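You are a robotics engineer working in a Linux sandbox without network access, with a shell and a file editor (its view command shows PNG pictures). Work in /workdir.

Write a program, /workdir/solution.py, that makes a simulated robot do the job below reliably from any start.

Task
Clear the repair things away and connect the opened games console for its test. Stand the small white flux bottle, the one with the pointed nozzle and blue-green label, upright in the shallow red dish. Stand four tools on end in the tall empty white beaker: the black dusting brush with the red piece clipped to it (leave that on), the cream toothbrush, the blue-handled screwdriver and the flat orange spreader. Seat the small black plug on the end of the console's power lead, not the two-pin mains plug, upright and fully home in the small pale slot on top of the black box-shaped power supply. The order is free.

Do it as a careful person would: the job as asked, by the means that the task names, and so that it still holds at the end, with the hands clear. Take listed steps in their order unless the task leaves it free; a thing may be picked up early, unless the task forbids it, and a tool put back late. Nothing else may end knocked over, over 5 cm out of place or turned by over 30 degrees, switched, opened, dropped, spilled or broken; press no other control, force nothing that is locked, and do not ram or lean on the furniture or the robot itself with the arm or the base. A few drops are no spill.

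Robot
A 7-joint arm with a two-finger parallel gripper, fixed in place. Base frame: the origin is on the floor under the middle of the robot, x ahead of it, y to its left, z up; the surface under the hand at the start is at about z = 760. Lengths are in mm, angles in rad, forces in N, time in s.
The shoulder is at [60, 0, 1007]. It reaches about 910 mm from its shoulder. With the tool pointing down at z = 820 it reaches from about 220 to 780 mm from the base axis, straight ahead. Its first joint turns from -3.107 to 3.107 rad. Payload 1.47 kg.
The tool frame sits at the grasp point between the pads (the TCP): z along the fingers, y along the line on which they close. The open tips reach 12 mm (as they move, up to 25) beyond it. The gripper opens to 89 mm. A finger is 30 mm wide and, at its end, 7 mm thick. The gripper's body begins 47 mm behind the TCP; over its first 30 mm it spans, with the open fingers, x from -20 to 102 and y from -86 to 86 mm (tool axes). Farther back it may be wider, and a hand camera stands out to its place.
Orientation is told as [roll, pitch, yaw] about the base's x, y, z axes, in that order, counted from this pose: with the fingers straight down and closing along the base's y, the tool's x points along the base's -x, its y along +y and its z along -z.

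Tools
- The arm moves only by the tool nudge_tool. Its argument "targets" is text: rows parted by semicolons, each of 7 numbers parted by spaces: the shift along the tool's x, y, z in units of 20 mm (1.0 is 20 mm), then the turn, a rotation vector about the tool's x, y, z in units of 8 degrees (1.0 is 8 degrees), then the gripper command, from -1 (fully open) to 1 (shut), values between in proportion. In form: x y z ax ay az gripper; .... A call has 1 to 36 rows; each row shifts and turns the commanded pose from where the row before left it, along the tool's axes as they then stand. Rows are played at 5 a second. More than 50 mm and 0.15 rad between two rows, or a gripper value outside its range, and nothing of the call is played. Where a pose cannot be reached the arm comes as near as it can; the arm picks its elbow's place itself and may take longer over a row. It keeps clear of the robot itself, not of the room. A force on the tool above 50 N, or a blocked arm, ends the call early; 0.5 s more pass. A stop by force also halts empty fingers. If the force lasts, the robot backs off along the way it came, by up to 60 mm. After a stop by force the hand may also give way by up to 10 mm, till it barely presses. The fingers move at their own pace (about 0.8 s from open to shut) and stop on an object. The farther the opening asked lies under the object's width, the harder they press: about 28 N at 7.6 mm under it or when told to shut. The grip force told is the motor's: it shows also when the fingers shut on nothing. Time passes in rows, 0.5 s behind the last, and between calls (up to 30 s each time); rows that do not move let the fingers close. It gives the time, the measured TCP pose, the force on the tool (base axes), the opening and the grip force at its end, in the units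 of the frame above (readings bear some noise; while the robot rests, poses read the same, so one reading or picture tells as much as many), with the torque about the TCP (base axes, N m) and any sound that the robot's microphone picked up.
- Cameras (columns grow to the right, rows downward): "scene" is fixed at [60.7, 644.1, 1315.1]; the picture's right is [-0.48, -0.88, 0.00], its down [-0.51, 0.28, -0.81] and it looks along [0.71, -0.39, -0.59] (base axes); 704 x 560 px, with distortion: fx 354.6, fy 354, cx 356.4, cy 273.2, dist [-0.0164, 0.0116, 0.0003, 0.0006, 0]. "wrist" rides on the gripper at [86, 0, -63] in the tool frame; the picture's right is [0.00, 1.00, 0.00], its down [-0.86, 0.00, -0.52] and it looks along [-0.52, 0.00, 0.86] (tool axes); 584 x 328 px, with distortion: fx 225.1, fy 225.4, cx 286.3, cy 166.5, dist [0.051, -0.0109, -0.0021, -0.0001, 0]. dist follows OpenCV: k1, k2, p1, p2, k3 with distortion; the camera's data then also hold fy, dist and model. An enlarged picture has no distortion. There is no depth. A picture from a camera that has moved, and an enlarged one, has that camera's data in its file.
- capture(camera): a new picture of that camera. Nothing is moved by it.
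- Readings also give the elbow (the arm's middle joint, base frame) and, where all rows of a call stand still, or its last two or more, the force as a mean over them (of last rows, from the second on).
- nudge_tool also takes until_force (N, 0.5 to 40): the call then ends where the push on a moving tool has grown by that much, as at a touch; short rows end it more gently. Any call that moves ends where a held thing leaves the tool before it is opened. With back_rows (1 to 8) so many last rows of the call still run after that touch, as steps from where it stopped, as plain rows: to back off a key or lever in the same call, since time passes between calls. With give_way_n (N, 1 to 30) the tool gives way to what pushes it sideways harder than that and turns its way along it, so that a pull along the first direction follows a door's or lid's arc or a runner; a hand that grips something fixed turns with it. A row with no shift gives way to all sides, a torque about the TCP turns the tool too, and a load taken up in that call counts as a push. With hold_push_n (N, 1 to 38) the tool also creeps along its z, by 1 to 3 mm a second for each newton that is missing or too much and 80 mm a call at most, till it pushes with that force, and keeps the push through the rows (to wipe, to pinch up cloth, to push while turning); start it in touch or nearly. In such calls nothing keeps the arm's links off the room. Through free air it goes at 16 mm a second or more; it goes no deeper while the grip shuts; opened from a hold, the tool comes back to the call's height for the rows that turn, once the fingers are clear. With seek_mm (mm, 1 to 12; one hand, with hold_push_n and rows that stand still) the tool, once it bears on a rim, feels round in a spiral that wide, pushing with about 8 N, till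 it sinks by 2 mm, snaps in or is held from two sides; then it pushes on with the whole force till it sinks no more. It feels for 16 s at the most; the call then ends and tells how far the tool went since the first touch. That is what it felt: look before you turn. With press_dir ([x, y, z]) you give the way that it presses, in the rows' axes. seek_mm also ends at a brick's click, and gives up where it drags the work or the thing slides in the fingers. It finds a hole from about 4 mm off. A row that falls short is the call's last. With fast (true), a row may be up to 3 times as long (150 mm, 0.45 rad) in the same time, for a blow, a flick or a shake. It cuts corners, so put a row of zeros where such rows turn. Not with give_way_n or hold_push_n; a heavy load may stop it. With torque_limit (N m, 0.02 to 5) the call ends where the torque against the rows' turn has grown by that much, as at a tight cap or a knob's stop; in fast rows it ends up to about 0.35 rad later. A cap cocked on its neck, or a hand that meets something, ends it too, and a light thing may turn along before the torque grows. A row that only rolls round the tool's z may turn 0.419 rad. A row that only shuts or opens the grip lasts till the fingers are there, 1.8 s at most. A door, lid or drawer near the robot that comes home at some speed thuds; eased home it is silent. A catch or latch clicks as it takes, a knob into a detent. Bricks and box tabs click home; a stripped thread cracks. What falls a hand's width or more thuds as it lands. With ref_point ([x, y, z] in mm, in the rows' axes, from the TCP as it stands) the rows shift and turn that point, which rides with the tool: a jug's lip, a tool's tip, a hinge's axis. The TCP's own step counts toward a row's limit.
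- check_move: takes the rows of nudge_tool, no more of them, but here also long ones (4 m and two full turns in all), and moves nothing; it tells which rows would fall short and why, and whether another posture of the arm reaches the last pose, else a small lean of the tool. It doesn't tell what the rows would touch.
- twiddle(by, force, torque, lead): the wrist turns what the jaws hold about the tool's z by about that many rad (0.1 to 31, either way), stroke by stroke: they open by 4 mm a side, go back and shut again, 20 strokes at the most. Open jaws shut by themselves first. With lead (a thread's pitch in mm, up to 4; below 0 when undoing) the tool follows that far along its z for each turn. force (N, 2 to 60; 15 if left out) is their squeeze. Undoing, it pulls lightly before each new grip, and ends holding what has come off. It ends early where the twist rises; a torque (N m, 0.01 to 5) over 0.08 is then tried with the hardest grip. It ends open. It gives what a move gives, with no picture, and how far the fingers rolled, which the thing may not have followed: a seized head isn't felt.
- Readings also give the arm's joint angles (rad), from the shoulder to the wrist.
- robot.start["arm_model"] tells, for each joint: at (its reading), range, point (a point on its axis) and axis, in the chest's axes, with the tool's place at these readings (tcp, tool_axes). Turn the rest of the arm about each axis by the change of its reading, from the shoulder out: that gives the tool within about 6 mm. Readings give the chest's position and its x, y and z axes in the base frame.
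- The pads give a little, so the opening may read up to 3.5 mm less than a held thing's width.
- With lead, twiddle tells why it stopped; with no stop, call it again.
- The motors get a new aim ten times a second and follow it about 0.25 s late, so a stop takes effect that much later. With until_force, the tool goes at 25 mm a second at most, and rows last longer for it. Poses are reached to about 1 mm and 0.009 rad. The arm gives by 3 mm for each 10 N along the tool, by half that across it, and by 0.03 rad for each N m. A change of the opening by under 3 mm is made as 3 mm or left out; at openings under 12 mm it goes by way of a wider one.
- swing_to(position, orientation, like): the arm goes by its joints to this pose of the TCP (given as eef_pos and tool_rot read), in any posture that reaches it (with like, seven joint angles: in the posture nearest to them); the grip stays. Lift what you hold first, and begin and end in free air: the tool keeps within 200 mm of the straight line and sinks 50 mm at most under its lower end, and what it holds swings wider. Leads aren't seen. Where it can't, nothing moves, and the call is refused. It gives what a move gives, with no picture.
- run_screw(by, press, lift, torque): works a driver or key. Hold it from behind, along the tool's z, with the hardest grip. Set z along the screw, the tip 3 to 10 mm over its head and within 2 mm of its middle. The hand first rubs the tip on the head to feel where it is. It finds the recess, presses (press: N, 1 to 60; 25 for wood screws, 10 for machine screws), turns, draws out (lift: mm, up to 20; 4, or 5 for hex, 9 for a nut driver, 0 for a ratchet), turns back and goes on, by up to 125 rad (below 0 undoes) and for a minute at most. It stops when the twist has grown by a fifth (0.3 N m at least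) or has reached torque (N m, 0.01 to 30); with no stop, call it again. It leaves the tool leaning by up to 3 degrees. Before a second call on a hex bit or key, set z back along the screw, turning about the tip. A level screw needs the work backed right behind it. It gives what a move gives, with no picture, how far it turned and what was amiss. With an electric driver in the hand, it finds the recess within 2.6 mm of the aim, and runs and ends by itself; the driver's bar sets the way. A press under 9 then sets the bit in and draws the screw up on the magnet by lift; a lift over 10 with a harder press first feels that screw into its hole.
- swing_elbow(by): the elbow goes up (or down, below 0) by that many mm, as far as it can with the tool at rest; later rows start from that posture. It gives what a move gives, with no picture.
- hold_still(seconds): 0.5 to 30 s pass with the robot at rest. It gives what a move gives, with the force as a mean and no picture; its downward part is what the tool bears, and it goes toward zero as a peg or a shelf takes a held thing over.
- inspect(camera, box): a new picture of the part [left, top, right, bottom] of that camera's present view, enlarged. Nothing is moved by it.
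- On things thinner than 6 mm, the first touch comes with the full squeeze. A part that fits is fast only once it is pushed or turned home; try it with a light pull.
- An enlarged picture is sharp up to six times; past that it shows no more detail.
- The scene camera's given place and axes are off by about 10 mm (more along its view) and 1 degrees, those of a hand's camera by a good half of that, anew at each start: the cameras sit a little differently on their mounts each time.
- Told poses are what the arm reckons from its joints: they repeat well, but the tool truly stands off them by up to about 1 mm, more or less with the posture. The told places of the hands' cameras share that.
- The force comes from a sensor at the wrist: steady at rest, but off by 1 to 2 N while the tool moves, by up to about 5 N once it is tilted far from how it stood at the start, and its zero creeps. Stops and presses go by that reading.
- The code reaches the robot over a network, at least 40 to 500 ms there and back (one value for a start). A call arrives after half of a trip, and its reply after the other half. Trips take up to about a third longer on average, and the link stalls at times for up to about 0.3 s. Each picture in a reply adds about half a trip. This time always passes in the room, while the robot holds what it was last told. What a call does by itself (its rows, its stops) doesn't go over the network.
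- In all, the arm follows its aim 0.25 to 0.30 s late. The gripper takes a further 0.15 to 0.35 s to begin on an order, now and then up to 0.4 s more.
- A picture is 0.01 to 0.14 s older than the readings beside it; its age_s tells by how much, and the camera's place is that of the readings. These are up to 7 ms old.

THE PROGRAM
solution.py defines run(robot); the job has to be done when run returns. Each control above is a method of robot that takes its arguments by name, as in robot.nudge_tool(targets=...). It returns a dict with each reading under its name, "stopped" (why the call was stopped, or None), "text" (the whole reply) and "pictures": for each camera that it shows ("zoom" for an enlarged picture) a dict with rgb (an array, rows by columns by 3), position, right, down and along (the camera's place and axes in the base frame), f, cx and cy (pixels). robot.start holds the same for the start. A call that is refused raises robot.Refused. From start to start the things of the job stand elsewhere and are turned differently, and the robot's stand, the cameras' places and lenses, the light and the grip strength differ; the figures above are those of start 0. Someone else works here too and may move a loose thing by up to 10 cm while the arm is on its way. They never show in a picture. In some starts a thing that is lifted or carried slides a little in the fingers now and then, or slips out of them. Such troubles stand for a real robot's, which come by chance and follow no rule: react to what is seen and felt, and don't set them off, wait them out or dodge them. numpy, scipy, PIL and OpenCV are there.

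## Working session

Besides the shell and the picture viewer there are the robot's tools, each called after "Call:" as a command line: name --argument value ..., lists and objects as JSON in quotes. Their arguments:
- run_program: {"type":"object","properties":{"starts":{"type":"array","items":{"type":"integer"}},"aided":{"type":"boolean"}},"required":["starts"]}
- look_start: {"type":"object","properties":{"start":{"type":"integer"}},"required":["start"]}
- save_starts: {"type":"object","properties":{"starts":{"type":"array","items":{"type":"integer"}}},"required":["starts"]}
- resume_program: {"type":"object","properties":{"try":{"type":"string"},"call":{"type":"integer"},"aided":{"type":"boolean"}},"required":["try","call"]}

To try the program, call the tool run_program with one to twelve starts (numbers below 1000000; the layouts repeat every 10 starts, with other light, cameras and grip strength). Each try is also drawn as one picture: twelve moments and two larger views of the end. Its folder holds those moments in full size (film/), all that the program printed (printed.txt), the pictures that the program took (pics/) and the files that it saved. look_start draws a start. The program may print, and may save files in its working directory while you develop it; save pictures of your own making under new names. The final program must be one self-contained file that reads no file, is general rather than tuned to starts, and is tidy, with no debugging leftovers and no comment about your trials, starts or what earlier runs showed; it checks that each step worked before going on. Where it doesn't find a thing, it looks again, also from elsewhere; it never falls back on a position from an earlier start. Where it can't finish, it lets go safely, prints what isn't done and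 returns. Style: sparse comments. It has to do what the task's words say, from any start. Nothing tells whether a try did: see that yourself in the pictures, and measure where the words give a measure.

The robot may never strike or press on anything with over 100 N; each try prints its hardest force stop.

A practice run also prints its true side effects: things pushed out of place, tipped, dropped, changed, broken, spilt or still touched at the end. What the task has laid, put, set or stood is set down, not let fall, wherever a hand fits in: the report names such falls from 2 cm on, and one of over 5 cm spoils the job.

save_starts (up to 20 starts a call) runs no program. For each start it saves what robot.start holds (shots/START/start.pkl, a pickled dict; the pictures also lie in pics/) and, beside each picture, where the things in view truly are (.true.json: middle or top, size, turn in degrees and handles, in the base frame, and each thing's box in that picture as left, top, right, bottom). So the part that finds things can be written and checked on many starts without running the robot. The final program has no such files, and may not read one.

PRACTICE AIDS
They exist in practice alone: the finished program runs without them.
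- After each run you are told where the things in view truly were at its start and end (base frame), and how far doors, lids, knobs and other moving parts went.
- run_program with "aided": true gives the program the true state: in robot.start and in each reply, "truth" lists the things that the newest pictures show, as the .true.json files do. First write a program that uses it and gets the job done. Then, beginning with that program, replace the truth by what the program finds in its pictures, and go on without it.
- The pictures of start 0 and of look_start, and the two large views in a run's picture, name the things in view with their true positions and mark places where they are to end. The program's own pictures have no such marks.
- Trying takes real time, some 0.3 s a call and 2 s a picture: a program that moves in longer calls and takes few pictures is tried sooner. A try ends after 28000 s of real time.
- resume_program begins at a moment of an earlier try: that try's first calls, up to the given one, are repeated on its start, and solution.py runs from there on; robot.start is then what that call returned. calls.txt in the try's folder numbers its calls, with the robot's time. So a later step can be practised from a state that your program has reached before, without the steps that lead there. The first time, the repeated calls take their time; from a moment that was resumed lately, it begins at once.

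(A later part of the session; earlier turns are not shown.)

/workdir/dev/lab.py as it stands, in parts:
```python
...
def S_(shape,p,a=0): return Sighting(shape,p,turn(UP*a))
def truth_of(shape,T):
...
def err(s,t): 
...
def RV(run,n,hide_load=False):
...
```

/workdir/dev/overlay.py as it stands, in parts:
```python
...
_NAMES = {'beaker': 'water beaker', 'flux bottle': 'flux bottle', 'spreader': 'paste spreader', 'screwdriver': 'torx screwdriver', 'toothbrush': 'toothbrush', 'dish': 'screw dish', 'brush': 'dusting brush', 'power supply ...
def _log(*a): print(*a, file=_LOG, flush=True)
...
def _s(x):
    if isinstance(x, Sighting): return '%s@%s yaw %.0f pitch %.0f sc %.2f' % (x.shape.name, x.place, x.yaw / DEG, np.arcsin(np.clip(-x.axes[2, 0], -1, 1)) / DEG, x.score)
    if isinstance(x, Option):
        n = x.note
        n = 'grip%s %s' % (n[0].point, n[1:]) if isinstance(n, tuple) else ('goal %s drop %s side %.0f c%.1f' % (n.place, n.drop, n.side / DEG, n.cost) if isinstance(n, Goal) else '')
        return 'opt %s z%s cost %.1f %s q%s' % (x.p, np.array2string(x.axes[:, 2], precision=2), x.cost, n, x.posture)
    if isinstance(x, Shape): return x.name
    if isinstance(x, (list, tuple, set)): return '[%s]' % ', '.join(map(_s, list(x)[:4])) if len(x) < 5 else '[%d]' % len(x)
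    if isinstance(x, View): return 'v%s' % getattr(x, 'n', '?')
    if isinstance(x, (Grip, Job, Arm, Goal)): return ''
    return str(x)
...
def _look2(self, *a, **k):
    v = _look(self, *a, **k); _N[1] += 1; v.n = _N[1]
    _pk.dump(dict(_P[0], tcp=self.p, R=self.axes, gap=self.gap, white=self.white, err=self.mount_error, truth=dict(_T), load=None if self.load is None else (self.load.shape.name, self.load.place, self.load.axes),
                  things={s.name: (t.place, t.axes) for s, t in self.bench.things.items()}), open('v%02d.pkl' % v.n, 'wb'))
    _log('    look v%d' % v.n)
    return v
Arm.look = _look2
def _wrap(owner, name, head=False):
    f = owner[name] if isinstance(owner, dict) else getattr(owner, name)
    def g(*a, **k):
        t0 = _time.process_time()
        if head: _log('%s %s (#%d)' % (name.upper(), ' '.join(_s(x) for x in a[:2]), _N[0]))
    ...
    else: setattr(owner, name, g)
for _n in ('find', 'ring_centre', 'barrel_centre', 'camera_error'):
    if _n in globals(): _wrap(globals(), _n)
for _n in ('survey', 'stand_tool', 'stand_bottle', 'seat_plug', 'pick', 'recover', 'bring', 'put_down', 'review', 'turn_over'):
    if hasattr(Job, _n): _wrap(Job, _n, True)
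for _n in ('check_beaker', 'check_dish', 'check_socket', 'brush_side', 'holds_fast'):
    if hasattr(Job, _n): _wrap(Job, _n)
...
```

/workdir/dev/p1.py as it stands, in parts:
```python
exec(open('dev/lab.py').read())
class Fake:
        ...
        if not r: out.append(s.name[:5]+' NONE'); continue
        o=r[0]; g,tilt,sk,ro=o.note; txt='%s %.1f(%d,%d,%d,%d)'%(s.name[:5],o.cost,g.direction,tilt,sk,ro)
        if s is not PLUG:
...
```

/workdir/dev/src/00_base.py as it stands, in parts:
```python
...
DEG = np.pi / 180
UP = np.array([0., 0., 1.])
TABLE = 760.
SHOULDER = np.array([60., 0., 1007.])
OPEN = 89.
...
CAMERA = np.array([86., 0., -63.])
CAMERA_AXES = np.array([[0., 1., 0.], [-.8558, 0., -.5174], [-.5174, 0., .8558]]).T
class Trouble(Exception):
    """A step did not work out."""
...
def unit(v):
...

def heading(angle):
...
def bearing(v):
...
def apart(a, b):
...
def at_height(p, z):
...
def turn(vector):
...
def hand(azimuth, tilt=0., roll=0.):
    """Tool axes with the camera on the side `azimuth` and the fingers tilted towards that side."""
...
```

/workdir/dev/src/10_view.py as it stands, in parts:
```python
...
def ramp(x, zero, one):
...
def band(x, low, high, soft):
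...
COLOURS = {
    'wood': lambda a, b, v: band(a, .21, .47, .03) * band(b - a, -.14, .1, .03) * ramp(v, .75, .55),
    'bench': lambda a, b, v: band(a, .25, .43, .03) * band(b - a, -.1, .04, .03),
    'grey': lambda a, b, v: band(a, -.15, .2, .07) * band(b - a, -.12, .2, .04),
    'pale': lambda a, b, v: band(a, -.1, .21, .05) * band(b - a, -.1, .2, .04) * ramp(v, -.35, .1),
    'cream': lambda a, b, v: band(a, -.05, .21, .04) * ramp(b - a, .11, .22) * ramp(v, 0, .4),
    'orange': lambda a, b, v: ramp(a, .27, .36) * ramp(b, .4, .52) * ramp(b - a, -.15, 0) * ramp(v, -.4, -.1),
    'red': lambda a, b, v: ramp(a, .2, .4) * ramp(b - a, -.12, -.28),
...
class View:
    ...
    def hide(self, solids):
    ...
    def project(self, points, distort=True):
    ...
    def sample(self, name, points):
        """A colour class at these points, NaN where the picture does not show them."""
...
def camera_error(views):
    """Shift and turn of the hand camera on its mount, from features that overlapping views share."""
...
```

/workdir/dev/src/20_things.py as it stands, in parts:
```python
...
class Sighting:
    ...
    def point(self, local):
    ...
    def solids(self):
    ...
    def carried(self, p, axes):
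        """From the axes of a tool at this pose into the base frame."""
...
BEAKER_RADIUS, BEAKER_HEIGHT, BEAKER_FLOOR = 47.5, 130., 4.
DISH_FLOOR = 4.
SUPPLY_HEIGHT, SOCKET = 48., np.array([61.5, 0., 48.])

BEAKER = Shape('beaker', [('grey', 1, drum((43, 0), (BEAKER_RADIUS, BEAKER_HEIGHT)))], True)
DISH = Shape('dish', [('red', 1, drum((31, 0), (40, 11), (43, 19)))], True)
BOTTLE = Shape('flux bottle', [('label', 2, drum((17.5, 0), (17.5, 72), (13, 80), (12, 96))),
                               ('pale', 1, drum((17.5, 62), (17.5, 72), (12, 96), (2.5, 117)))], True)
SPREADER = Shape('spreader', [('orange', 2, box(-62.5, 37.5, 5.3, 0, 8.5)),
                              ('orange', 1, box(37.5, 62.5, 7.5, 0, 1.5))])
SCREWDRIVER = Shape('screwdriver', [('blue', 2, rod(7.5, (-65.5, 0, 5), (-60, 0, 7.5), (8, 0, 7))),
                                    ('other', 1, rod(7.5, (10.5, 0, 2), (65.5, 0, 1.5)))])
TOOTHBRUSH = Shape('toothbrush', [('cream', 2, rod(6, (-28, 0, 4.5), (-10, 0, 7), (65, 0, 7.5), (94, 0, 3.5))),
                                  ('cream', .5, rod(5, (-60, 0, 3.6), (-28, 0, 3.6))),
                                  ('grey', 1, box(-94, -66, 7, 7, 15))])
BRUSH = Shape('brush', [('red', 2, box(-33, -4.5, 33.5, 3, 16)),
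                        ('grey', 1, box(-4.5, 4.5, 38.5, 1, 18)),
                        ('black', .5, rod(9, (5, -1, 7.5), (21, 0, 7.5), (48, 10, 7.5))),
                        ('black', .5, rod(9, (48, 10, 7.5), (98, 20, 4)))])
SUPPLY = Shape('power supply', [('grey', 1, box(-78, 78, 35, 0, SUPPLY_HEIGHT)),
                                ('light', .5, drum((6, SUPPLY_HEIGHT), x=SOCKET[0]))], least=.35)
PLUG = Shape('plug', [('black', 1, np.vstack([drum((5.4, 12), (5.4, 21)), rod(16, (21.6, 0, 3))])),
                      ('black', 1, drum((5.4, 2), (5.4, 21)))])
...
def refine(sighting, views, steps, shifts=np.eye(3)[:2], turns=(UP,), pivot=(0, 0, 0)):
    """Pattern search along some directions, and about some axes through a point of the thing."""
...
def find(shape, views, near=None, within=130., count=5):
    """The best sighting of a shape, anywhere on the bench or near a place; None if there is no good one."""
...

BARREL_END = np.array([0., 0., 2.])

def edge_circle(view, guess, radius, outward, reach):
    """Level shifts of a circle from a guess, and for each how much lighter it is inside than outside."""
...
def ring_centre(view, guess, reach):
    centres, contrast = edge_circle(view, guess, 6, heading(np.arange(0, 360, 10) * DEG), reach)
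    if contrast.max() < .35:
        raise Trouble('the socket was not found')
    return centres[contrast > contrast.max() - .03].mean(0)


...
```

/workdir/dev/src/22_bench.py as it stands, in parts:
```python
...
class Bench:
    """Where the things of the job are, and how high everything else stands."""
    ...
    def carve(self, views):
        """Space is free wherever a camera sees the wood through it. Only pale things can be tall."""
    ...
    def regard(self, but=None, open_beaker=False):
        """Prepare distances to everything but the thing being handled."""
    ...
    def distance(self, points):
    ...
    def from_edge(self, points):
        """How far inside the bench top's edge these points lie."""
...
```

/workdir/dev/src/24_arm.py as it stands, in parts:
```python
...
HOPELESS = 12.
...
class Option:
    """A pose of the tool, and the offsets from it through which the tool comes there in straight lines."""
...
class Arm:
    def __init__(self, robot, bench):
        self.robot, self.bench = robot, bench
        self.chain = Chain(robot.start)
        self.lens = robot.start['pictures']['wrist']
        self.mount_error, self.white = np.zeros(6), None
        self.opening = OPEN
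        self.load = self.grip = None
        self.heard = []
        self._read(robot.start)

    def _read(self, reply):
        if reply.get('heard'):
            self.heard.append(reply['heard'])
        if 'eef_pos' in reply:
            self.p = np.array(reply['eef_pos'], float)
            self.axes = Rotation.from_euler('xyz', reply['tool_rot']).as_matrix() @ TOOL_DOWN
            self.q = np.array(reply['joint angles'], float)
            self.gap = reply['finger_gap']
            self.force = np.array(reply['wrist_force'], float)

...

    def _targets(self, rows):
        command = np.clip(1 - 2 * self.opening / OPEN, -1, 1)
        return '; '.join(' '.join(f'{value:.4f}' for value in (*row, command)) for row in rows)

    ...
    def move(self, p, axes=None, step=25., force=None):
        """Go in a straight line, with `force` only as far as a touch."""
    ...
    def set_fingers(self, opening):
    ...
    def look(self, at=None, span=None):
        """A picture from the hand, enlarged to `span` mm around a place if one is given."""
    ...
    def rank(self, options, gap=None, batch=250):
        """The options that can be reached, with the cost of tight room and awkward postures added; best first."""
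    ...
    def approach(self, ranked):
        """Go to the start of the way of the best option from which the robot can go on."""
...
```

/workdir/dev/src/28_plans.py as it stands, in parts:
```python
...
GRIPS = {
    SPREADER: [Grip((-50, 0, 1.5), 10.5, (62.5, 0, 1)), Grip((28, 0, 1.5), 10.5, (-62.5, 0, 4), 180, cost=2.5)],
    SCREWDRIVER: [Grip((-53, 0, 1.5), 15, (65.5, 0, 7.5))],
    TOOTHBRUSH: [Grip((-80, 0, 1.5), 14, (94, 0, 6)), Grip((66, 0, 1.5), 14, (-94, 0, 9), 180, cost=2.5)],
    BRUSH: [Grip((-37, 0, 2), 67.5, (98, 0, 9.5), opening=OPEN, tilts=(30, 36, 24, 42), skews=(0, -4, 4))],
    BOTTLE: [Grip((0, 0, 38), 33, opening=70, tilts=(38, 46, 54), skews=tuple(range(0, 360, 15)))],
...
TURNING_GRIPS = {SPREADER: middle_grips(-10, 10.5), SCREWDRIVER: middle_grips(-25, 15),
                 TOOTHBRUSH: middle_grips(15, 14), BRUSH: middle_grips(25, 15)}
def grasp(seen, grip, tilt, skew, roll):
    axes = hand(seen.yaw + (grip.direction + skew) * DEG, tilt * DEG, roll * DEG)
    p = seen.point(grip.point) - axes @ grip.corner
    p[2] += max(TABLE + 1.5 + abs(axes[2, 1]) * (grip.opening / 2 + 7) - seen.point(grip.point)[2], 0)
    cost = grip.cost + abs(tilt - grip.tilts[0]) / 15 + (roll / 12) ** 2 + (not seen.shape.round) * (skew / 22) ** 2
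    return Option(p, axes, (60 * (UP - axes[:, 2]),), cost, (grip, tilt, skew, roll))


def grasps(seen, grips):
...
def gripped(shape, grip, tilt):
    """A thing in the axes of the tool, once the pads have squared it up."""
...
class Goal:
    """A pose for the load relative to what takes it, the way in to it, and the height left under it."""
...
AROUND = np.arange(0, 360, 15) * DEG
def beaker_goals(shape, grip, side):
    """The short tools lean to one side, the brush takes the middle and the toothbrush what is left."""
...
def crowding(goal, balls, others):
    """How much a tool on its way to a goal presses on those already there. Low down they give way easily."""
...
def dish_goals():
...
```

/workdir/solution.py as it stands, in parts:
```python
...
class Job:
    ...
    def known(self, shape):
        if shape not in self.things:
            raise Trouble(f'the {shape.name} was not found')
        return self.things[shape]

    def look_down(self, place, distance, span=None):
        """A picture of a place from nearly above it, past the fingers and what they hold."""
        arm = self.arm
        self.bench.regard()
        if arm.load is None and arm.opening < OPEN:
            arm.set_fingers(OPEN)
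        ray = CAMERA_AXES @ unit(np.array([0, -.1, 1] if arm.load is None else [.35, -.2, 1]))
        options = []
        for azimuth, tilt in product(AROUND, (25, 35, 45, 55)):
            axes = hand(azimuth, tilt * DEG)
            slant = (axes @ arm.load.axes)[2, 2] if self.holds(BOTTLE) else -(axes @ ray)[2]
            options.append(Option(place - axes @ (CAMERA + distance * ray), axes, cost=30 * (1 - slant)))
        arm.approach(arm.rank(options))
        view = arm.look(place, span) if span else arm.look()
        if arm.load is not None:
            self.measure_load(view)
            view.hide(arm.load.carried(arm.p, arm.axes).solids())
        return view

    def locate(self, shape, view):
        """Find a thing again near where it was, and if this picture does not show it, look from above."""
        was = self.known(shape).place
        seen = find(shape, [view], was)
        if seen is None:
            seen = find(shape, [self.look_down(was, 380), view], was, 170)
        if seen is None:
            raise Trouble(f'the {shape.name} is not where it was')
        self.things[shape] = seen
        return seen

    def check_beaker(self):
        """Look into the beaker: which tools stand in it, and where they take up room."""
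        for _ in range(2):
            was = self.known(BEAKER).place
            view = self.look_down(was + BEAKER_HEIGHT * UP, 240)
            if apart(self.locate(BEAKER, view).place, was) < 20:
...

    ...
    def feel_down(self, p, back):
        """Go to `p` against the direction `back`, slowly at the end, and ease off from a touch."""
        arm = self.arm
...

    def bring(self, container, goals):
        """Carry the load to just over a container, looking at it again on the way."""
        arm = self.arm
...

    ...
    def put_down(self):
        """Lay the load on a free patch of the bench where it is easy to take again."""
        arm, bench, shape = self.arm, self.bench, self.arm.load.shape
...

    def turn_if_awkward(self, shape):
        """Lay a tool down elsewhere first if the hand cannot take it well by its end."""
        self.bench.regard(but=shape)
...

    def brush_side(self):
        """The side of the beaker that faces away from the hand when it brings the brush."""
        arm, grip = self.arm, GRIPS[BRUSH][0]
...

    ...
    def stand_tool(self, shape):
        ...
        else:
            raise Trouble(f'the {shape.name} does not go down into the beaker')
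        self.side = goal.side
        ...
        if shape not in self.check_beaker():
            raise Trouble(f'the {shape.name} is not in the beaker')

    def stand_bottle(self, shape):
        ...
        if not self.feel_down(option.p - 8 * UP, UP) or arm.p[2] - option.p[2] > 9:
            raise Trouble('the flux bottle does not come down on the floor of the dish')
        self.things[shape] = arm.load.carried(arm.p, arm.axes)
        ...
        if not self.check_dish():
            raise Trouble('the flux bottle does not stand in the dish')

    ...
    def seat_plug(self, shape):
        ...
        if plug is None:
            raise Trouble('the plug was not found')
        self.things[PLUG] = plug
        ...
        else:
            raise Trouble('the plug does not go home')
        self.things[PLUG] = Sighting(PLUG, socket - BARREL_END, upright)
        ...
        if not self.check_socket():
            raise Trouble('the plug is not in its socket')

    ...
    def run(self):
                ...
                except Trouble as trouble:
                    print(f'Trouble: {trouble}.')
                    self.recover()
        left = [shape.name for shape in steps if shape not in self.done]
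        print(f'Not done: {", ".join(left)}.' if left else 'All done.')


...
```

View /workdir/v/m.png

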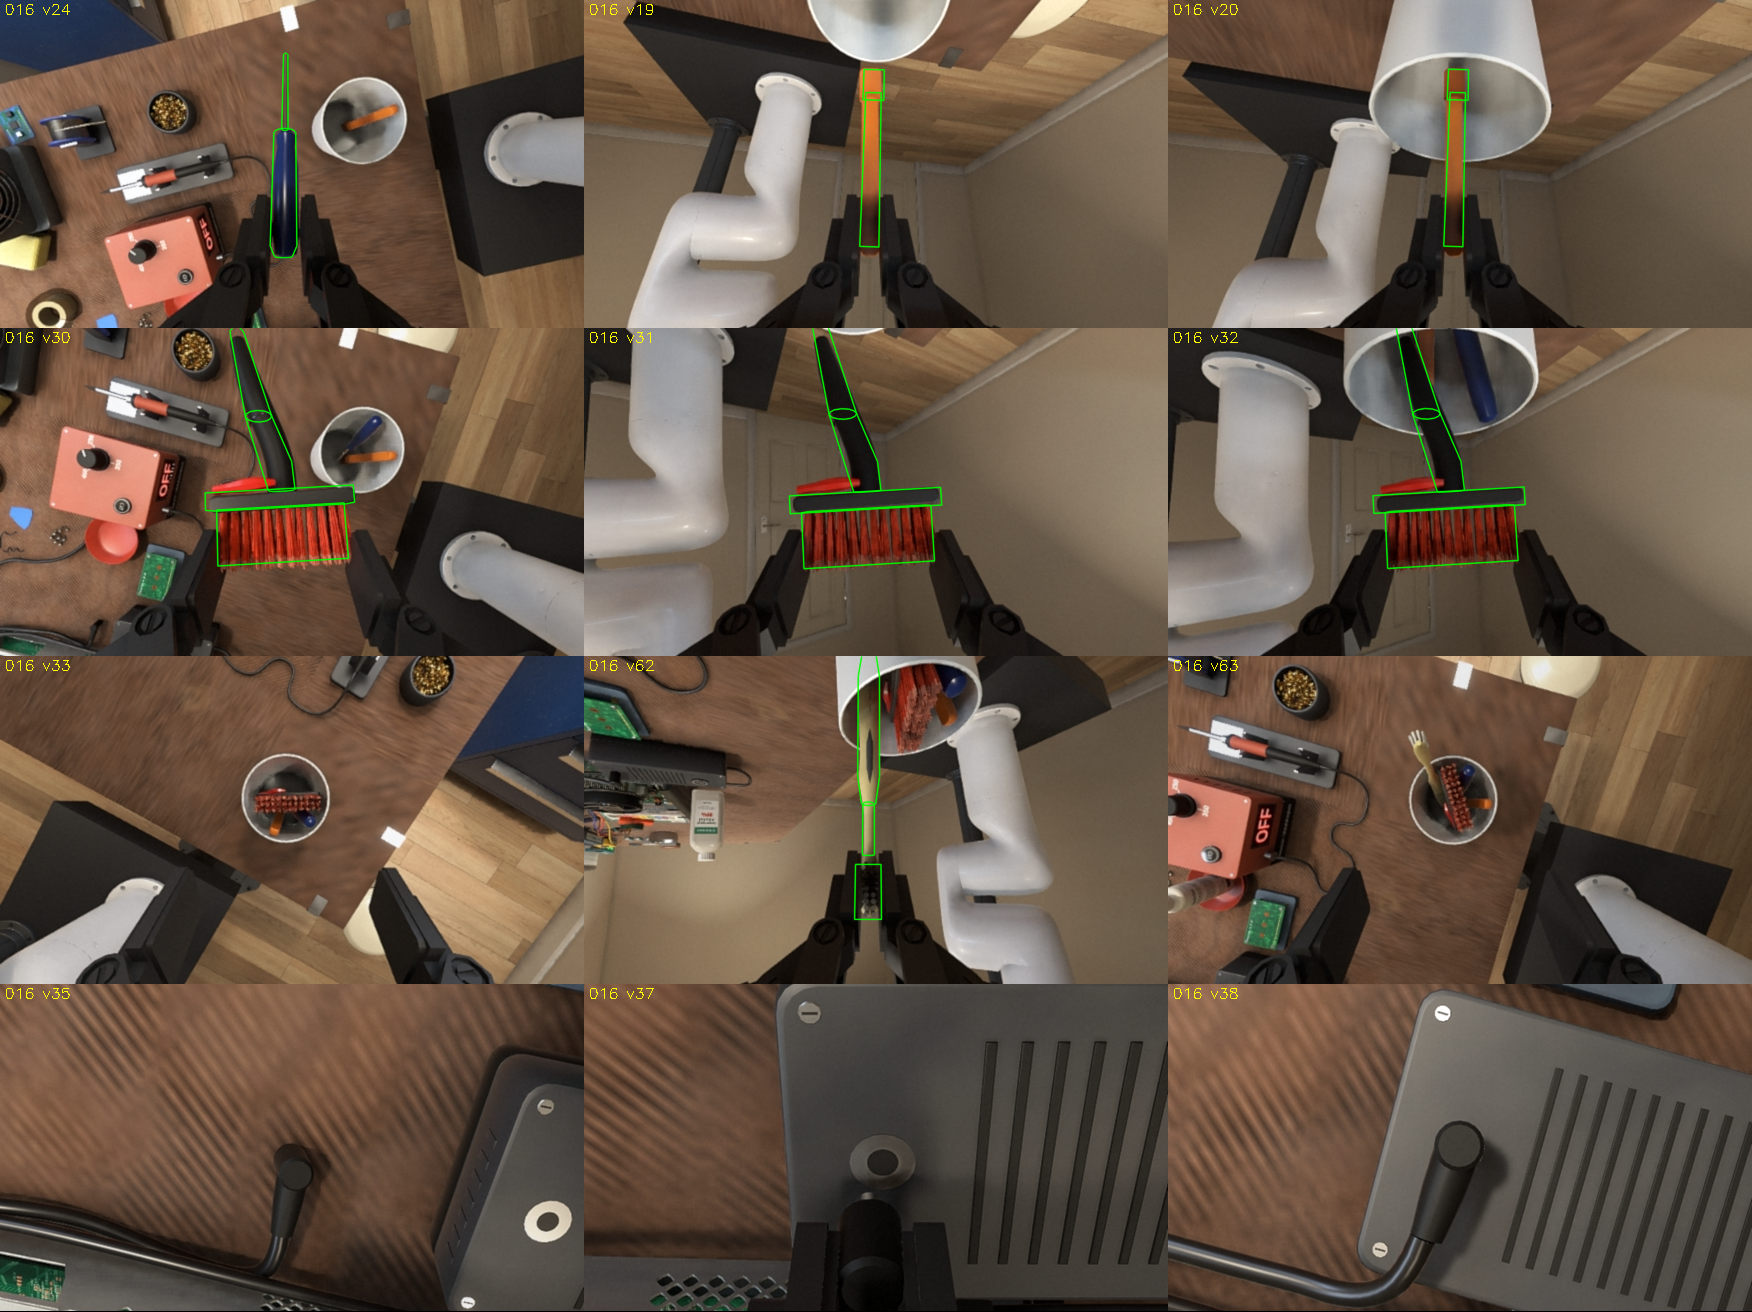

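```bash
cd /workdir; cat > dev/t11.py <<'E'
exec(open('dev/lab.py').read())
def ridge(v,c):
    out=heading(np.arange(0,360,5)*DEG); pts=c[:,None]+out*46.5
    px=v.project(pts); 
    a=v.sample('light',pts); 
    ray=unit(pts-v.place); t=np.cross(UP,out); n=unit(np.cross(ray,t))
    b=v.sample('light',pts+3.5*n); d=v.sample('light',pts-3.5*n)
    r=np.tanh((a-np.maximum(b,d))/.08); return np.nansum(r,1)/np.maximum(np.isfinite(r).sum(1),25)
for n in (20,26,32,62,21,33,63,24):
    v=RV('016',n,True); b=truth_of(BEAKER,v.T); top=b.place+130*UP
    sh=np.mgrid[-40:41:1,-40:41:1,:1].reshape(3,-1).T; s=ridge(v,top+sh); far=np.hypot(sh[:,0],sh[:,1])>15
    r=refine(b,[v],(3,1.5)); o=[refine(S_(BEAKER,b.place+d*heading(a)),[v],(1.5,)).score for a in AROUND[::3] for d in(30,60)]
    print(n,'ridge best',sh[s.argmax()],'%.2f far %.2f'%(s.max(),s[far].max()),'| agree',err(r,b),'other %.2f'%max(o))
for run,n in (('016',21),('016',27),('016',33),('016',63),('015',32),('015',78)):
    v=RV(run,n); b=truth_of(BEAKER,v.T); g=np.mgrid[-42:43:1.5,-42:43:1.5,130:131].reshape(3,-1).T; g=g[np.hypot(g[:,0],g[:,1])<44]+b.place
    COLOURS['straw']=lambda a,b,v: band(a,-.05,.21,.04)*ramp(b-a,.11,.22)
    COLOURS['straw2']=lambda a,b,v: band(a,-.05,.25,.04)*ramp(b-a,.17,.27)
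    print(run,n,{k:round(float((v.sample(k,g)>.5).mean()),3) for k in('orange','blue','red','cream','straw','straw2')})
v=RV('016',38); s=v.things[PLUG]
for z in (0,19):
    c,k=edge_circle(v,truth_of(PLUG,v.T).place*[1,1,0]+[0,0,808+z],5.4,heading(s.yaw+np.pi+np.arange(-100,101,10)*DEG),6); print(z,c[k.argmin()],k.min(),k.max())
print(s.place)
for run,n in (('016',34),('016',37),('016',38),('015',51)):
    v=RV(run,n); t=truth_of(SUPPLY,v.T).point(SOCKET); o=heading(np.arange(0,360,10)*DEG)
    c,k=edge_circle(v,t,6,o,8); _,h=edge_circle(v,t,2.9,o,8); print(n,c[k.argmax()]-t,'%.2f'%k.max(),c[h.argmin()]-t,'%.2f'%h.min(),'both %.2f'%(k-h).max())
E
python3 dev/t11.py
```

```text
20 ridge best [ 0 -1  0] 0.68 far -0.16 | agree  -1.5  -3.0    0 0.48 other 0.23
26 ridge best [ 1 -1  0] 0.95 far 0.01 | agree   0.0  -1.5    0 0.68 other 0.23
32 ridge best [0 0 0] 0.91 far 0.09 | agree   0.0   0.0    0 0.12 other 0.15
62 ridge best [-1  0  0] 0.66 far 0.00 | agree   1.5   0.0    0 0.10 other 0.07
21 ridge best [0 0 0] 0.97 far -0.17 | agree   0.0   0.0    0 0.79 other 0.12
33 ridge best [0 0 0] 1.00 far -0.10 | agree   1.5  -1.5    0 0.62 other 0.13
63 ridge best [0 1 0] 0.98 far -0.10 | agree   0.0   0.0    0 0.61 other 0.12
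24 ridge best [1 0 0] 0.91 far -0.20 | agree   0.0   0.0    0 0.76 other 0.16
016 21 {'orange': 0.054, 'blue': 0.0, 'red': 0.0, 'cream': 0.0, 'straw': 0.0, 'straw2': 0.0}
016 27 {'orange': 0.051, 'blue': 0.064, 'red': 0.0, 'cream': 0.0, 'straw': 0.0, 'straw2': 0.0}
016 33 {'orange': 0.017, 'blue': 0.042, 'red': 0.263, 'cream': 0.0, 'straw': 0.001, 'straw2': 0.0}
016 63 {'orange': 0.02, 'blue': 0.041, 'red': 0.269, 'cream': 0.007, 'straw': 0.048, 'straw2': 0.033}
015 32 {'orange': 0.0, 'blue': 0.077, 'red': 0.0, 'cream': 0.0, 'straw': 0.0, 'straw2': 0.0}
015 78 {'orange': 0.0, 'blue': 0.078, 'red': 0.0, 'cream': 0.027, 'straw': 0.04, 'straw2': 0.027}
0 [619.29 253.68 808.  ] -0.7715823 0.707479
19 [618.79 254.68 827.  ] -0.984583 0.27270836
[619.03 256.83 806.  ]
34 [-1.   -0.75  0.  ] 0.94 [-1.   -0.75  0.  ] -0.96 both 1.90
37 [-2.25  1.75  0.  ] 0.72 [-2.5  1.5  0. ] -0.98 both 1.70
38 [-1.25  2.    0.  ] 0.22 [-4.75  7.75  0.  ] -0.66 both 0.69
51 [-1.25 -0.5   0.  ] 0.93 [-1.25 -0.5   0.  ] -0.95 both 1.88
```

```bash
cd /workdir/dev/src; python3 - <<'E'
s=open('20_things.py').read()
s=s[:s.index("BARREL_END = ")]
s+='''def level_shifts(guess, reach, step):
    return guess + np.mgrid[-reach:reach:step, -reach:reach:step, :1].reshape(3, -1).T


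def peak(centres, scores, least):
    return centres[scores > scores.max() - .03].mean(0) if scores.max() > least else None


def lighter_inside(view, centres, radius, angles):
    """How much lighter the picture is just inside arcs of level circles than just outside them, up to 1."""
    inner, outer = (view.sample('light', centres[:, None] + heading(angles) * (radius + side)) for side in (-.6, .6))
    return np.nansum(np.tanh((inner - outer) / .2), 1) / len(angles)


def ring_centre(view, guess, reach):
    """The middle of the socket's pale ring, or None."""
    centres, angles = level_shifts(guess, reach, .3), np.arange(0, 360, 10) * DEG
    outer, hole = (lighter_inside(view, centres, radius, angles) for radius in (6, 2.9))
    return peak(centres, np.abs(outer) - hole, 1.2)


def barrel_centre(view, guess, ahead):
    """The middle of an end of the plug's dark barrel, from its edge on the side `ahead`, or None."""
    centres = level_shifts(guess, 7, .3)
    return peak(centres, -lighter_inside(view, centres, 5.4, bearing(ahead) + np.arange(-65, 66, 5) * DEG), .4)


def rim_centre(view, guess):
    """The middle of the beaker's rim, which shows as a thin bright line, or None."""
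    centres, outward = level_shifts(guess, 16, 1), heading(np.arange(0, 360, 5) * DEG)
    across = 3.5 * unit(np.cross(guess + outward * BEAKER_RADIUS - view.place, np.cross(UP, outward)))
    rim, *sides = (view.sample('light', centres[:, None] + outward * (BEAKER_RADIUS - 1) + side * across)
                   for side in (0, -1, 1))
    ridge = np.tanh((rim - np.maximum(*sides)) / .08)
    return peak(centres, np.nansum(ridge, 1) / np.maximum(np.isfinite(ridge).sum(1), 25), .3)
'''
s=s.replace("SUPPLY_HEIGHT, SOCKET = 48., np.array([61.5, 0., 48.])\n","SUPPLY_HEIGHT, SOCKET = 48., np.array([61.5, 0., 48.])\nBARREL_END, BARREL_LENGTH = np.array([0., 0., 2.]), 19.\n")
open('20_things.py','w').write(s)
s=open('10_view.py').read()
s=s.replace("""    'cream': lambda a, b, v: band(a, -.05, .21, .04) * ramp(b - a, .11, .22) * ramp(v, 0, .4),
""","""    'straw': lambda a, b, v: band(a, -.05, .21, .04) * ramp(b - a, .11, .22),
    'cream': lambda a, b, v: COLOURS['straw'](a, b, v) * ramp(v, 0, .4),
""")
open('10_view.py','w').write(s)
E
cat > 30_job.py <<'E'


# ---------------------------------------------------------------- the job

# Azimuth, radius and height of the camera, the side it looks from and the tilt of the hand.
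SURVEY = ((70, 430, 1130, 30, 20), (58, 700, 1120, -20, 38), (35, 400, 1170, -70, 31), (25, 690, 1160, 40, 31),
          (0, 680, 1150, -45, 25), (-5, 380, 1170, 70, 31), (-35, 520, 1150, 0, 10))
TOOLS = {SPREADER: 'orange', SCREWDRIVER: 'blue', BRUSH: 'red', TOOTHBRUSH: 'straw'}


def differ(a, b, distance, angle):
    return np.linalg.norm(a.p - b.p) > distance or Rotation.from_matrix(a.axes.T @ b.axes).magnitude() > angle


class Job:
    def __init__(self, robot):
        self.bench = Bench()
        self.things = self.bench.things
        self.arm = Arm(robot, self.bench)
        self.done = set()
        self.surveys = 0
        self.side = None
        self.crowd = np.zeros((0, 3))

    # looking

    def survey(self):
        """Look over the whole bench, each time from somewhat different places."""
        arm, views = self.arm, []
        self.bench.regard()
        if arm.load is None:
            arm.set_fingers(OPEN)
        for azimuth, radius, height, side, tilt in SURVEY[::-1 if arm.p[1] < 0 else 1]:
            azimuth = (azimuth + (0, 9, -9)[self.surveys % 3]) * DEG
            camera = at_height(SHOULDER + radius * heading(azimuth), height)
            poses = [(hand(azimuth + (side + swerve) * DEG, tilt * DEG), abs(swerve)) for swerve in (0, -20, 20)]
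            arm.approach(arm.rank([Option(camera - axes @ CAMERA, axes, cost=cost / 10) for axes, cost in poses]))
            views.append(arm.look())
        self.surveys += 1
        if arm.white is None:
            arm.mount_error = camera_error(views)
            arm.white = np.median([view.white for view in views], 0)
        for shape in (BEAKER, DISH, SUPPLY, BOTTLE, *TOOLS):
            if shape not in self.done and not (shape is DISH and BOTTLE in self.done):
                seen = find(shape, views)
                if seen is not None:
                    self.things[shape] = seen
                elif shape in GRIPS:
                    self.things.pop(shape, None)
        self.bench.carve(views)

    def holds(self, shape):
        return self.arm.load is not None and self.arm.load.shape is shape

    def known(self, shape):
        if shape not in self.things:
            raise Trouble(f'the {shape.name} was not found')
        return self.things[shape]

    def look_down(self, place, distance, span=None):
        """A picture of a place from nearly above it, past the fingers and what they hold."""
        arm = self.arm
        self.bench.regard()
        if arm.load is None and arm.opening < OPEN:
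            arm.set_fingers(OPEN)
        ray = CAMERA_AXES @ unit(np.array([0, -.1, 1] if arm.load is None else [.4, -.2, 1]))
        options = []
        for azimuth, tilt in product(AROUND, (25, 35, 45, 55)):
            axes = hand(azimuth, tilt * DEG)
            slant = (axes @ arm.load.axes)[2, 2] if self.holds(BOTTLE) else -(axes @ ray)[2]
            options.append(Option(place - axes @ (CAMERA + distance * ray), axes, cost=20 * (1 - slant)))
        arm.approach(arm.rank(options))
        view = arm.look(place, span) if span else arm.look()
        if arm.load is not None:
            self.measure_load(view)
            view.hide(arm.carried().solids())
        return view

    def locate(self, shape, view):
        """Find a thing again near where it was, and if this picture does not show it, look from higher up."""
        was = self.known(shape).place
        seen = find(shape, [view], was)
        if seen is None:
            view = self.look_down(was, 400)
            seen = find(shape, [view], was, 170)
        if seen is None:
            raise Trouble(f'the {shape.name} is not where it was')
        rim = rim_centre(view, seen.place + BEAKER_HEIGHT * UP) if shape is BEAKER else None
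        self.things[shape] = seen if rim is None else replace(seen, place=at_height(rim, TABLE))
        return self.things[shape]

    def measure_load(self, view):
        """Correct the way that a tool points in the fingers."""
        arm = self.arm
        told = arm.carried()
        if told.shape in TOOLS:
            seen = refine(told, [view], (3, 1.5, .7), told.axes.T[1:2], told.axes.T[2:], arm.grip.point)
            if seen.score > .3:
                arm.load = seen.held(arm.p, arm.axes)

    def check_beaker(self):
        """Look into the beaker: which tools stand in it, and where they take up room."""
        for _ in range(2):
            was = self.known(BEAKER).place
            view = self.look_down(was + BEAKER_HEIGHT * UP, 240)
            if apart(self.locate(BEAKER, view).place, was) < 20:
                break
        grid = np.mgrid[-42:43:3, -42:43:3, 48:136:6].reshape(3, -1).T.astype(float)
        radius = np.hypot(grid[:, 0], grid[:, 1])
        shown = {shape: (radius < 43) & (view.sample(colour, self.things[BEAKER].place + grid) > .5)
                 for shape, colour in TOOLS.items()}
        inside = {shape for shape, cells in shown.items() if cells[grid[:, 2] > 125].mean() > .008}
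        self.crowd = grid[(shown[SPREADER] | shown[SCREWDRIVER]) & (grid[:, 2] < 66 + 1.6 * radius)]
        self.bench.contents = grid[shown[BRUSH] & (grid[:, 2] > 100) & (BRUSH in inside)]
        self.bench.beaker_top = BEAKER_HEIGHT + (65 if TOOTHBRUSH in inside else 8)
        return inside

    def check_dish(self):
        middle = self.known(DISH).place + DISH_FLOOR * UP
        seen = refine(Sighting(BOTTLE, middle, np.eye(3)), [self.look_down(middle, 330)], (3, 1.5, .8))
        return seen.score > BOTTLE.least and apart(seen.place, middle) < 14

    def check_socket(self):
        supply = self.known(SUPPLY)
        socket = supply.point(SOCKET)
        view = self.look_down(socket, 200, 80)
        top = barrel_centre(view, socket + BARREL_LENGTH * UP, -supply.axes[:, 1])
        return ring_centre(view, socket, 6) is None and top is not None and apart(top, socket) < 5

    # handling

    def feel_down(self, p, back):
        """Go to `p` against the direction `back`, slowly at the end, and ease off from a touch."""
        arm = self.arm
        touched = arm.move(p + 14 * back, step=5, force=3.5)['stopped'] or arm.move(p, step=2, force=2.5)['stopped']
        if touched:
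            arm.move(arm.p + 1.5 * back)
        return bool(touched)

    def close_on(self, option):
        """Go down on a thing and grip it. True if it is in the fingers as planned."""
        arm, (seen, grip, tilt) = self.arm, option.note[:3]
        arm.move(option.p + option.way[0] * .55, option.axes)
        self.feel_down(option.p, unit(option.way[0]))
        if np.linalg.norm(arm.p - option.p) > 5:
            return False
        short = (option.p - arm.p) @ arm.axes * [1, 0, 1]
        arm.set_fingers(0)
        if abs(arm.gap - grip.width) > 6:
            return False
        load = gripped(seen.shape, grip, tilt)
        load = replace(load, place=load.place + short)
        if seen.shape in TOOLS:
            view = arm.look()
            squared = load.carried(arm.p, arm.axes)
            held = max((refine(start, [view], (3, 1.5, .7), squared.axes.T[1:2], pivot=grip.point)
                        for start in (squared, seen)), key=lambda sighting: sighting.score)
            rival = find(seen.shape, [view], seen.place)
            if held.score < .3 or rival is not None and rival.score > held.score and apart(rival.place, held.place) > 12:
                return False
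            load = held.held(arm.p, arm.axes)
        arm.load, arm.grip = load, grip
        return True

    def pick(self, shape, grips):
        arm, missed = self.arm, []
        for _ in range(6):
            self.bench.regard(but=shape)
            options = [replace(option, cost=option.cost + sum(not differ(option, miss, 8, .1) for miss in missed))
                       for option in grasps(self.known(shape), grips)]
            ranked = arm.rank(options, grips[0].opening)
            arm.set_fingers(grips[0].opening)
            planned = arm.approach(ranked)
            hover = arm.p
            seen = self.locate(shape, arm.look(self.things[shape].place, 110) if shape is PLUG else arm.look())
            option = grasp(seen, *planned.note[1:])
            if differ(option, planned, 14, 10 * DEG) or np.linalg.norm(arm.p - hover) > 5:
                continue
            if self.close_on(option):
                del self.things[shape]
                arm.move(arm.p + (62 * UP if shape is PLUG else option.way[0]))
                return
            missed.append(option)
            arm.set_fingers(grips[0].opening)
            arm.move(option.p + option.way[0])
            self.locate(shape, arm.look())
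        raise Trouble(f'the fingers could not take the {shape.name}')

    def bring(self, container, goals):
        """Carry the load to just over a container, looking at it again on the way."""
        arm, was = self.arm, self.known(container)
        view = self.look_down(at_height(was.place, was.solids()[0][:, 2].max()), 270)
        origin = self.locate(container, view).place
        self.bench.regard(but=container, open_beaker=container is BEAKER)
        return arm.approach(arm.rank([goal.option(arm.load, origin) for goal in goals], arm.grip.width + 10))

    def let_go(self, clearance=14.):
        arm = self.arm
        arm.load = None
        arm.set_fingers(min(arm.gap + clearance, OPEN))
        arm.move(arm.p - 45 * arm.axes[:, 2] + 10 * UP, step=10)
        arm.move(arm.p + 40 * UP)

    def put_down(self):
        """Lay the load on a free patch of the bench where it is easy to take again."""
        arm, bench, shape = self.arm, self.bench, self.arm.load.shape
        bench.regard()
        grip, spots = GRIPS[shape][0], []
        for radius, azimuth, swerve in product(range(300, 661, 45), np.arange(-60, 85, 6) * DEG, (0, -.6, .6)):
            seen = Sighting(shape, at_height(SHOULDER + radius * heading(azimuth), TABLE), turn(UP * (azimuth + swerve)))
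            balls = seen.balls()
            room = np.minimum(bench.distance(balls[:, :3]), bench.from_edge(balls[:, :3]) - 40) - balls[:, 3]
            if room.min() > 15:
                cost = apart(seen.place, arm.p) / 250 + 2 * ramp(room.min(), 60, 15) + abs(swerve)
                spots.append(replace(grasp(seen, grip, grip.tilts[0], 0, 0), cost=cost))
        goals = [Goal(spot.note[0].place, spot.note[0].axes, 60 * UP, spot.cost)
                 for spot in arm.rank(spots, grip.opening, batch=len(spots))]
        option = arm.approach(arm.rank([goal.option(arm.load, 0) for goal in goals], arm.grip.opening))
        self.feel_down(option.p - 6 * UP, UP)
        self.things[shape] = Sighting(shape, option.note.place, option.note.axes)
        self.let_go(22)

    def turn_if_awkward(self, shape):
        """Lay a tool down elsewhere first if the hand cannot take it well by its end."""
        self.bench.regard(but=shape)
        direct, turning = (min([HOPELESS] + [o.cost for o in self.arm.rank(grasps(self.known(shape), grips), grips[0].opening)])
                           for grips in (GRIPS[shape], TURNING_GRIPS[shape]))
        if direct > max(3.5, turning + 1.5):
            self.pick(shape, TURNING_GRIPS[shape])
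            self.put_down()

    def brush_side(self):
        """The side of the beaker that faces away from the hand when it brings the brush."""
        arm, grip = self.arm, GRIPS[BRUSH][0]
        self.bench.regard(open_beaker=True)
        load, origin = gripped(BRUSH, grip, grip.tilts[0]), self.known(BEAKER).place
        ranked = arm.rank([goal.option(load, origin) for goal in beaker_goals(BRUSH, grip, 0)], grip.width + 10)
        return ranked[0].note.side if ranked else 0.

    def insert(self, option):
        """Lower a tool into the beaker. True if it is down, with the rim around it where it should be."""
        arm, along = self.arm, unit(option.way[0])
        if arm.move(option.p + 65 * along, step=5, force=3.5)['stopped']:
            return False
        view = arm.look()
        view.hide(arm.carried().solids())
        expected = self.things[BEAKER].place + BEAKER_HEIGHT * UP
        rim = rim_centre(view, expected)
        if rim is None or apart(rim, expected) > 8:
            return False
        self.feel_down(option.p + rim - expected - (option.note.drop == 0) * 3 * along, along)
        return (arm.p - option.p) @ along + option.note.drop < 30

    def push_plug(self, seat, axes):
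        """Push the plug down at this pose of the tool. True if it then stands a light pull."""
        arm = self.arm
        arm.move(seat + 8 * UP, axes, 5)
        arm.move(seat - 8 * UP, axes, 1.5, 3)
        arm.move(arm.p - 22 * UP, step=2, force=20)
        return bool(arm.move(arm.p + 6 * UP, step=.8, force=2.5)['stopped']) and arm.force[2] < 1

    # steps

    def stand_tool(self, shape):
        arm = self.arm
        if self.side is None:
            self.side = self.brush_side()
        self.turn_if_awkward(shape)
        self.pick(shape, GRIPS[shape])
        goals = beaker_goals(shape, arm.grip, self.side)
        if len(self.crowd):
            balls, others = shape.balls(), cKDTree(self.crowd)
            goals = [replace(goal, cost=goal.cost + crowding(goal, balls, others)) for goal in goals]
        for _ in range(4):
            option = self.bring(BEAKER, goals)
            if self.insert(option):
                break
            arm.move(option.p + option.way[0], step=10)
            goals = [replace(goal, cost=goal.cost + (not differ(goal.option(arm.load, self.things[BEAKER].place), option, 10, .2)))
                     for goal in goals]
        else:
            raise Trouble(f'the {shape.name} does not go down into the beaker')
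        self.side = option.note.side
        self.let_go()
        if shape not in self.check_beaker():
            raise Trouble(f'the {shape.name} is not in the beaker')

    def stand_bottle(self, shape):
        arm = self.arm
        self.pick(shape, GRIPS[shape])
        for _ in range(3):
            option = self.bring(DISH, dish_goals())
            if self.feel_down(option.p - 8 * UP, UP) and arm.p[2] - option.p[2] < 10:
                break
            arm.move(option.p + option.way[0])
        else:
            raise Trouble('the flux bottle does not come down on the floor of the dish')
        self.things[shape] = arm.carried()
        self.let_go(22)
        if not self.check_dish():
            raise Trouble('the flux bottle does not stand in the dish')

    def seat_plug(self, shape):
        arm = self.arm
        view = self.look_down(self.known(SUPPLY).point(SOCKET), 260, 230)
        supply = self.things[SUPPLY]
        socket = ring_centre(view, supply.point(SOCKET), 9)
        if socket is None:
            raise Trouble('the socket was not found')
        self.things[SUPPLY] = supply = replace(supply, place=supply.place + socket - supply.point(SOCKET))
        view.hide([corners for other, seen in self.things.items() if other in TOOLS for corners in seen.solids()])
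        plug = find(PLUG, [view], socket)
        if plug is None:
            raise Trouble('the plug was not found')
        self.things[PLUG] = plug
        self.pick(PLUG, GRIPS[PLUG])
        upright = turn(UP * (supply.yaw + np.pi / 2))
        axes = upright @ arm.load.axes.T
        barrel = arm.load.point(BARREL_END)
        for offset in ((0, 0), (0, 0), (1.5, 0), (-1.5, 0), (0, 1.5), (0, -1.5)):
            arm.move(socket + upright @ [9, 0, 12] - axes @ barrel, axes, 10)
            view = arm.look(socket, 60)
            ring = ring_centre(view, socket, 7)
            end = barrel_centre(view, arm.p + arm.axes @ barrel, -upright[:, 0])
            if ring is None:
                raise Trouble('the socket is not where it was')
            if end is not None:
                barrel = (end - arm.p) @ arm.axes
            if self.push_plug(ring + upright @ [*offset, 0] - axes @ barrel, axes):
                break
            arm.move(arm.p + 6 * UP, step=5)
        else:
            raise Trouble('the plug does not go home')
        self.things[PLUG] = Sighting(PLUG, socket - BARREL_END, upright)
        self.let_go(20)
        if not self.check_socket():
            raise Trouble('the plug is not in its socket')

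    def free_hand(self):
        """Set down what the hand holds and take the hand out of the way."""
        arm = self.arm
        if arm.load is not None and not self.holds(PLUG):
            with suppress(Trouble):
                self.put_down()
        with suppress(Trouble):
            if arm.load is not None:
                arm.move(at_height(arm.p, TABLE + 20), step=8, force=3)
                self.let_go()
        if arm.p[2] < TABLE + 220:
            arm.move(arm.p - 30 * arm.axes[:, 2] + 70 * UP, step=10, force=8)

    def run(self):
        self.survey()
        steps = {SPREADER: self.stand_tool, SCREWDRIVER: self.stand_tool, BRUSH: self.stand_tool,
                 PLUG: self.seat_plug, BOTTLE: self.stand_bottle, TOOTHBRUSH: self.stand_tool}
        for shape, step in steps.items():
            for _ in range(3):
                try:
                    step(shape)
                    self.done.add(shape)
                    break
                except Trouble as trouble:
                    print(f'Trouble: {trouble}.')
                    self.free_hand()
                    self.survey()
        left = [shape.name for shape in steps if shape not in self.done]
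        print(f'Not done: {", ".join(left)}.' if left else 'All done.')


def run(robot):
    Job(robot).run()
E
python3 - <<'E'
s=open('28_plans.py').read()
s=s.replace("cost, (grip, tilt, skew, roll))","cost, (seen, grip, tilt, skew, roll))")
open('28_plans.py','w').write(s)
s=open('24_arm.py').read()
s=s.replace("""        if reply.get('heard'):
            self.heard.append(reply['heard'])
""","").replace("        self.heard = []\n","")
s=s.replace("""    def _targets(self, rows):""","""    def carried(self):
        return self.load.carried(self.p, self.axes)

    def _targets(self, rows):""")
open('24_arm.py','w').write(s)
s=open('../overlay.py').read()
s=s.replace("(n[0].point, n[1:])","(n[1].point, n[2:])").replace("'holds_fast')","'push_plug', 'insert', 'close_on')").replace("'barrel_centre',","'barrel_centre', 'rim_centre',").replace("'recover',","'free_hand',")
s=s.replace("""    _log('    look v%d' % v.n)
""","""    _log('    look v%d' % v.n)
    t = self.load and _T.get(_NAMES[self.load.shape.name])
    if t:
        c = self.carried(); corners = np.vstack([x[2] for x in c.shape.parts[:1 if c.shape is BOTTLE else 9]]); mid = (corners.min(0) + corners.max(0)) / 2
        if c.shape is BOTTLE: mid[2] = 43
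        _log('    HAND v%d %s true-est (thing axes) %s tilt true %s est %.0f' % (v.n, c.shape.name, (np.array(t['centre']) - c.point(mid)) @ c.axes, t['tilt'], np.arccos(np.clip(c.axes[2, 2], -1, 1)) / DEG))
""")
open('../overlay.py','w').write(s)
s=open('../p1.py').read().replace("g,tilt,sk,ro=o.note","_,g,tilt,sk,ro=o.note"); open('../p1.py','w').write(s)
E
cd /workdir; dev/build.sh
```

```text
1415 solution.py
```

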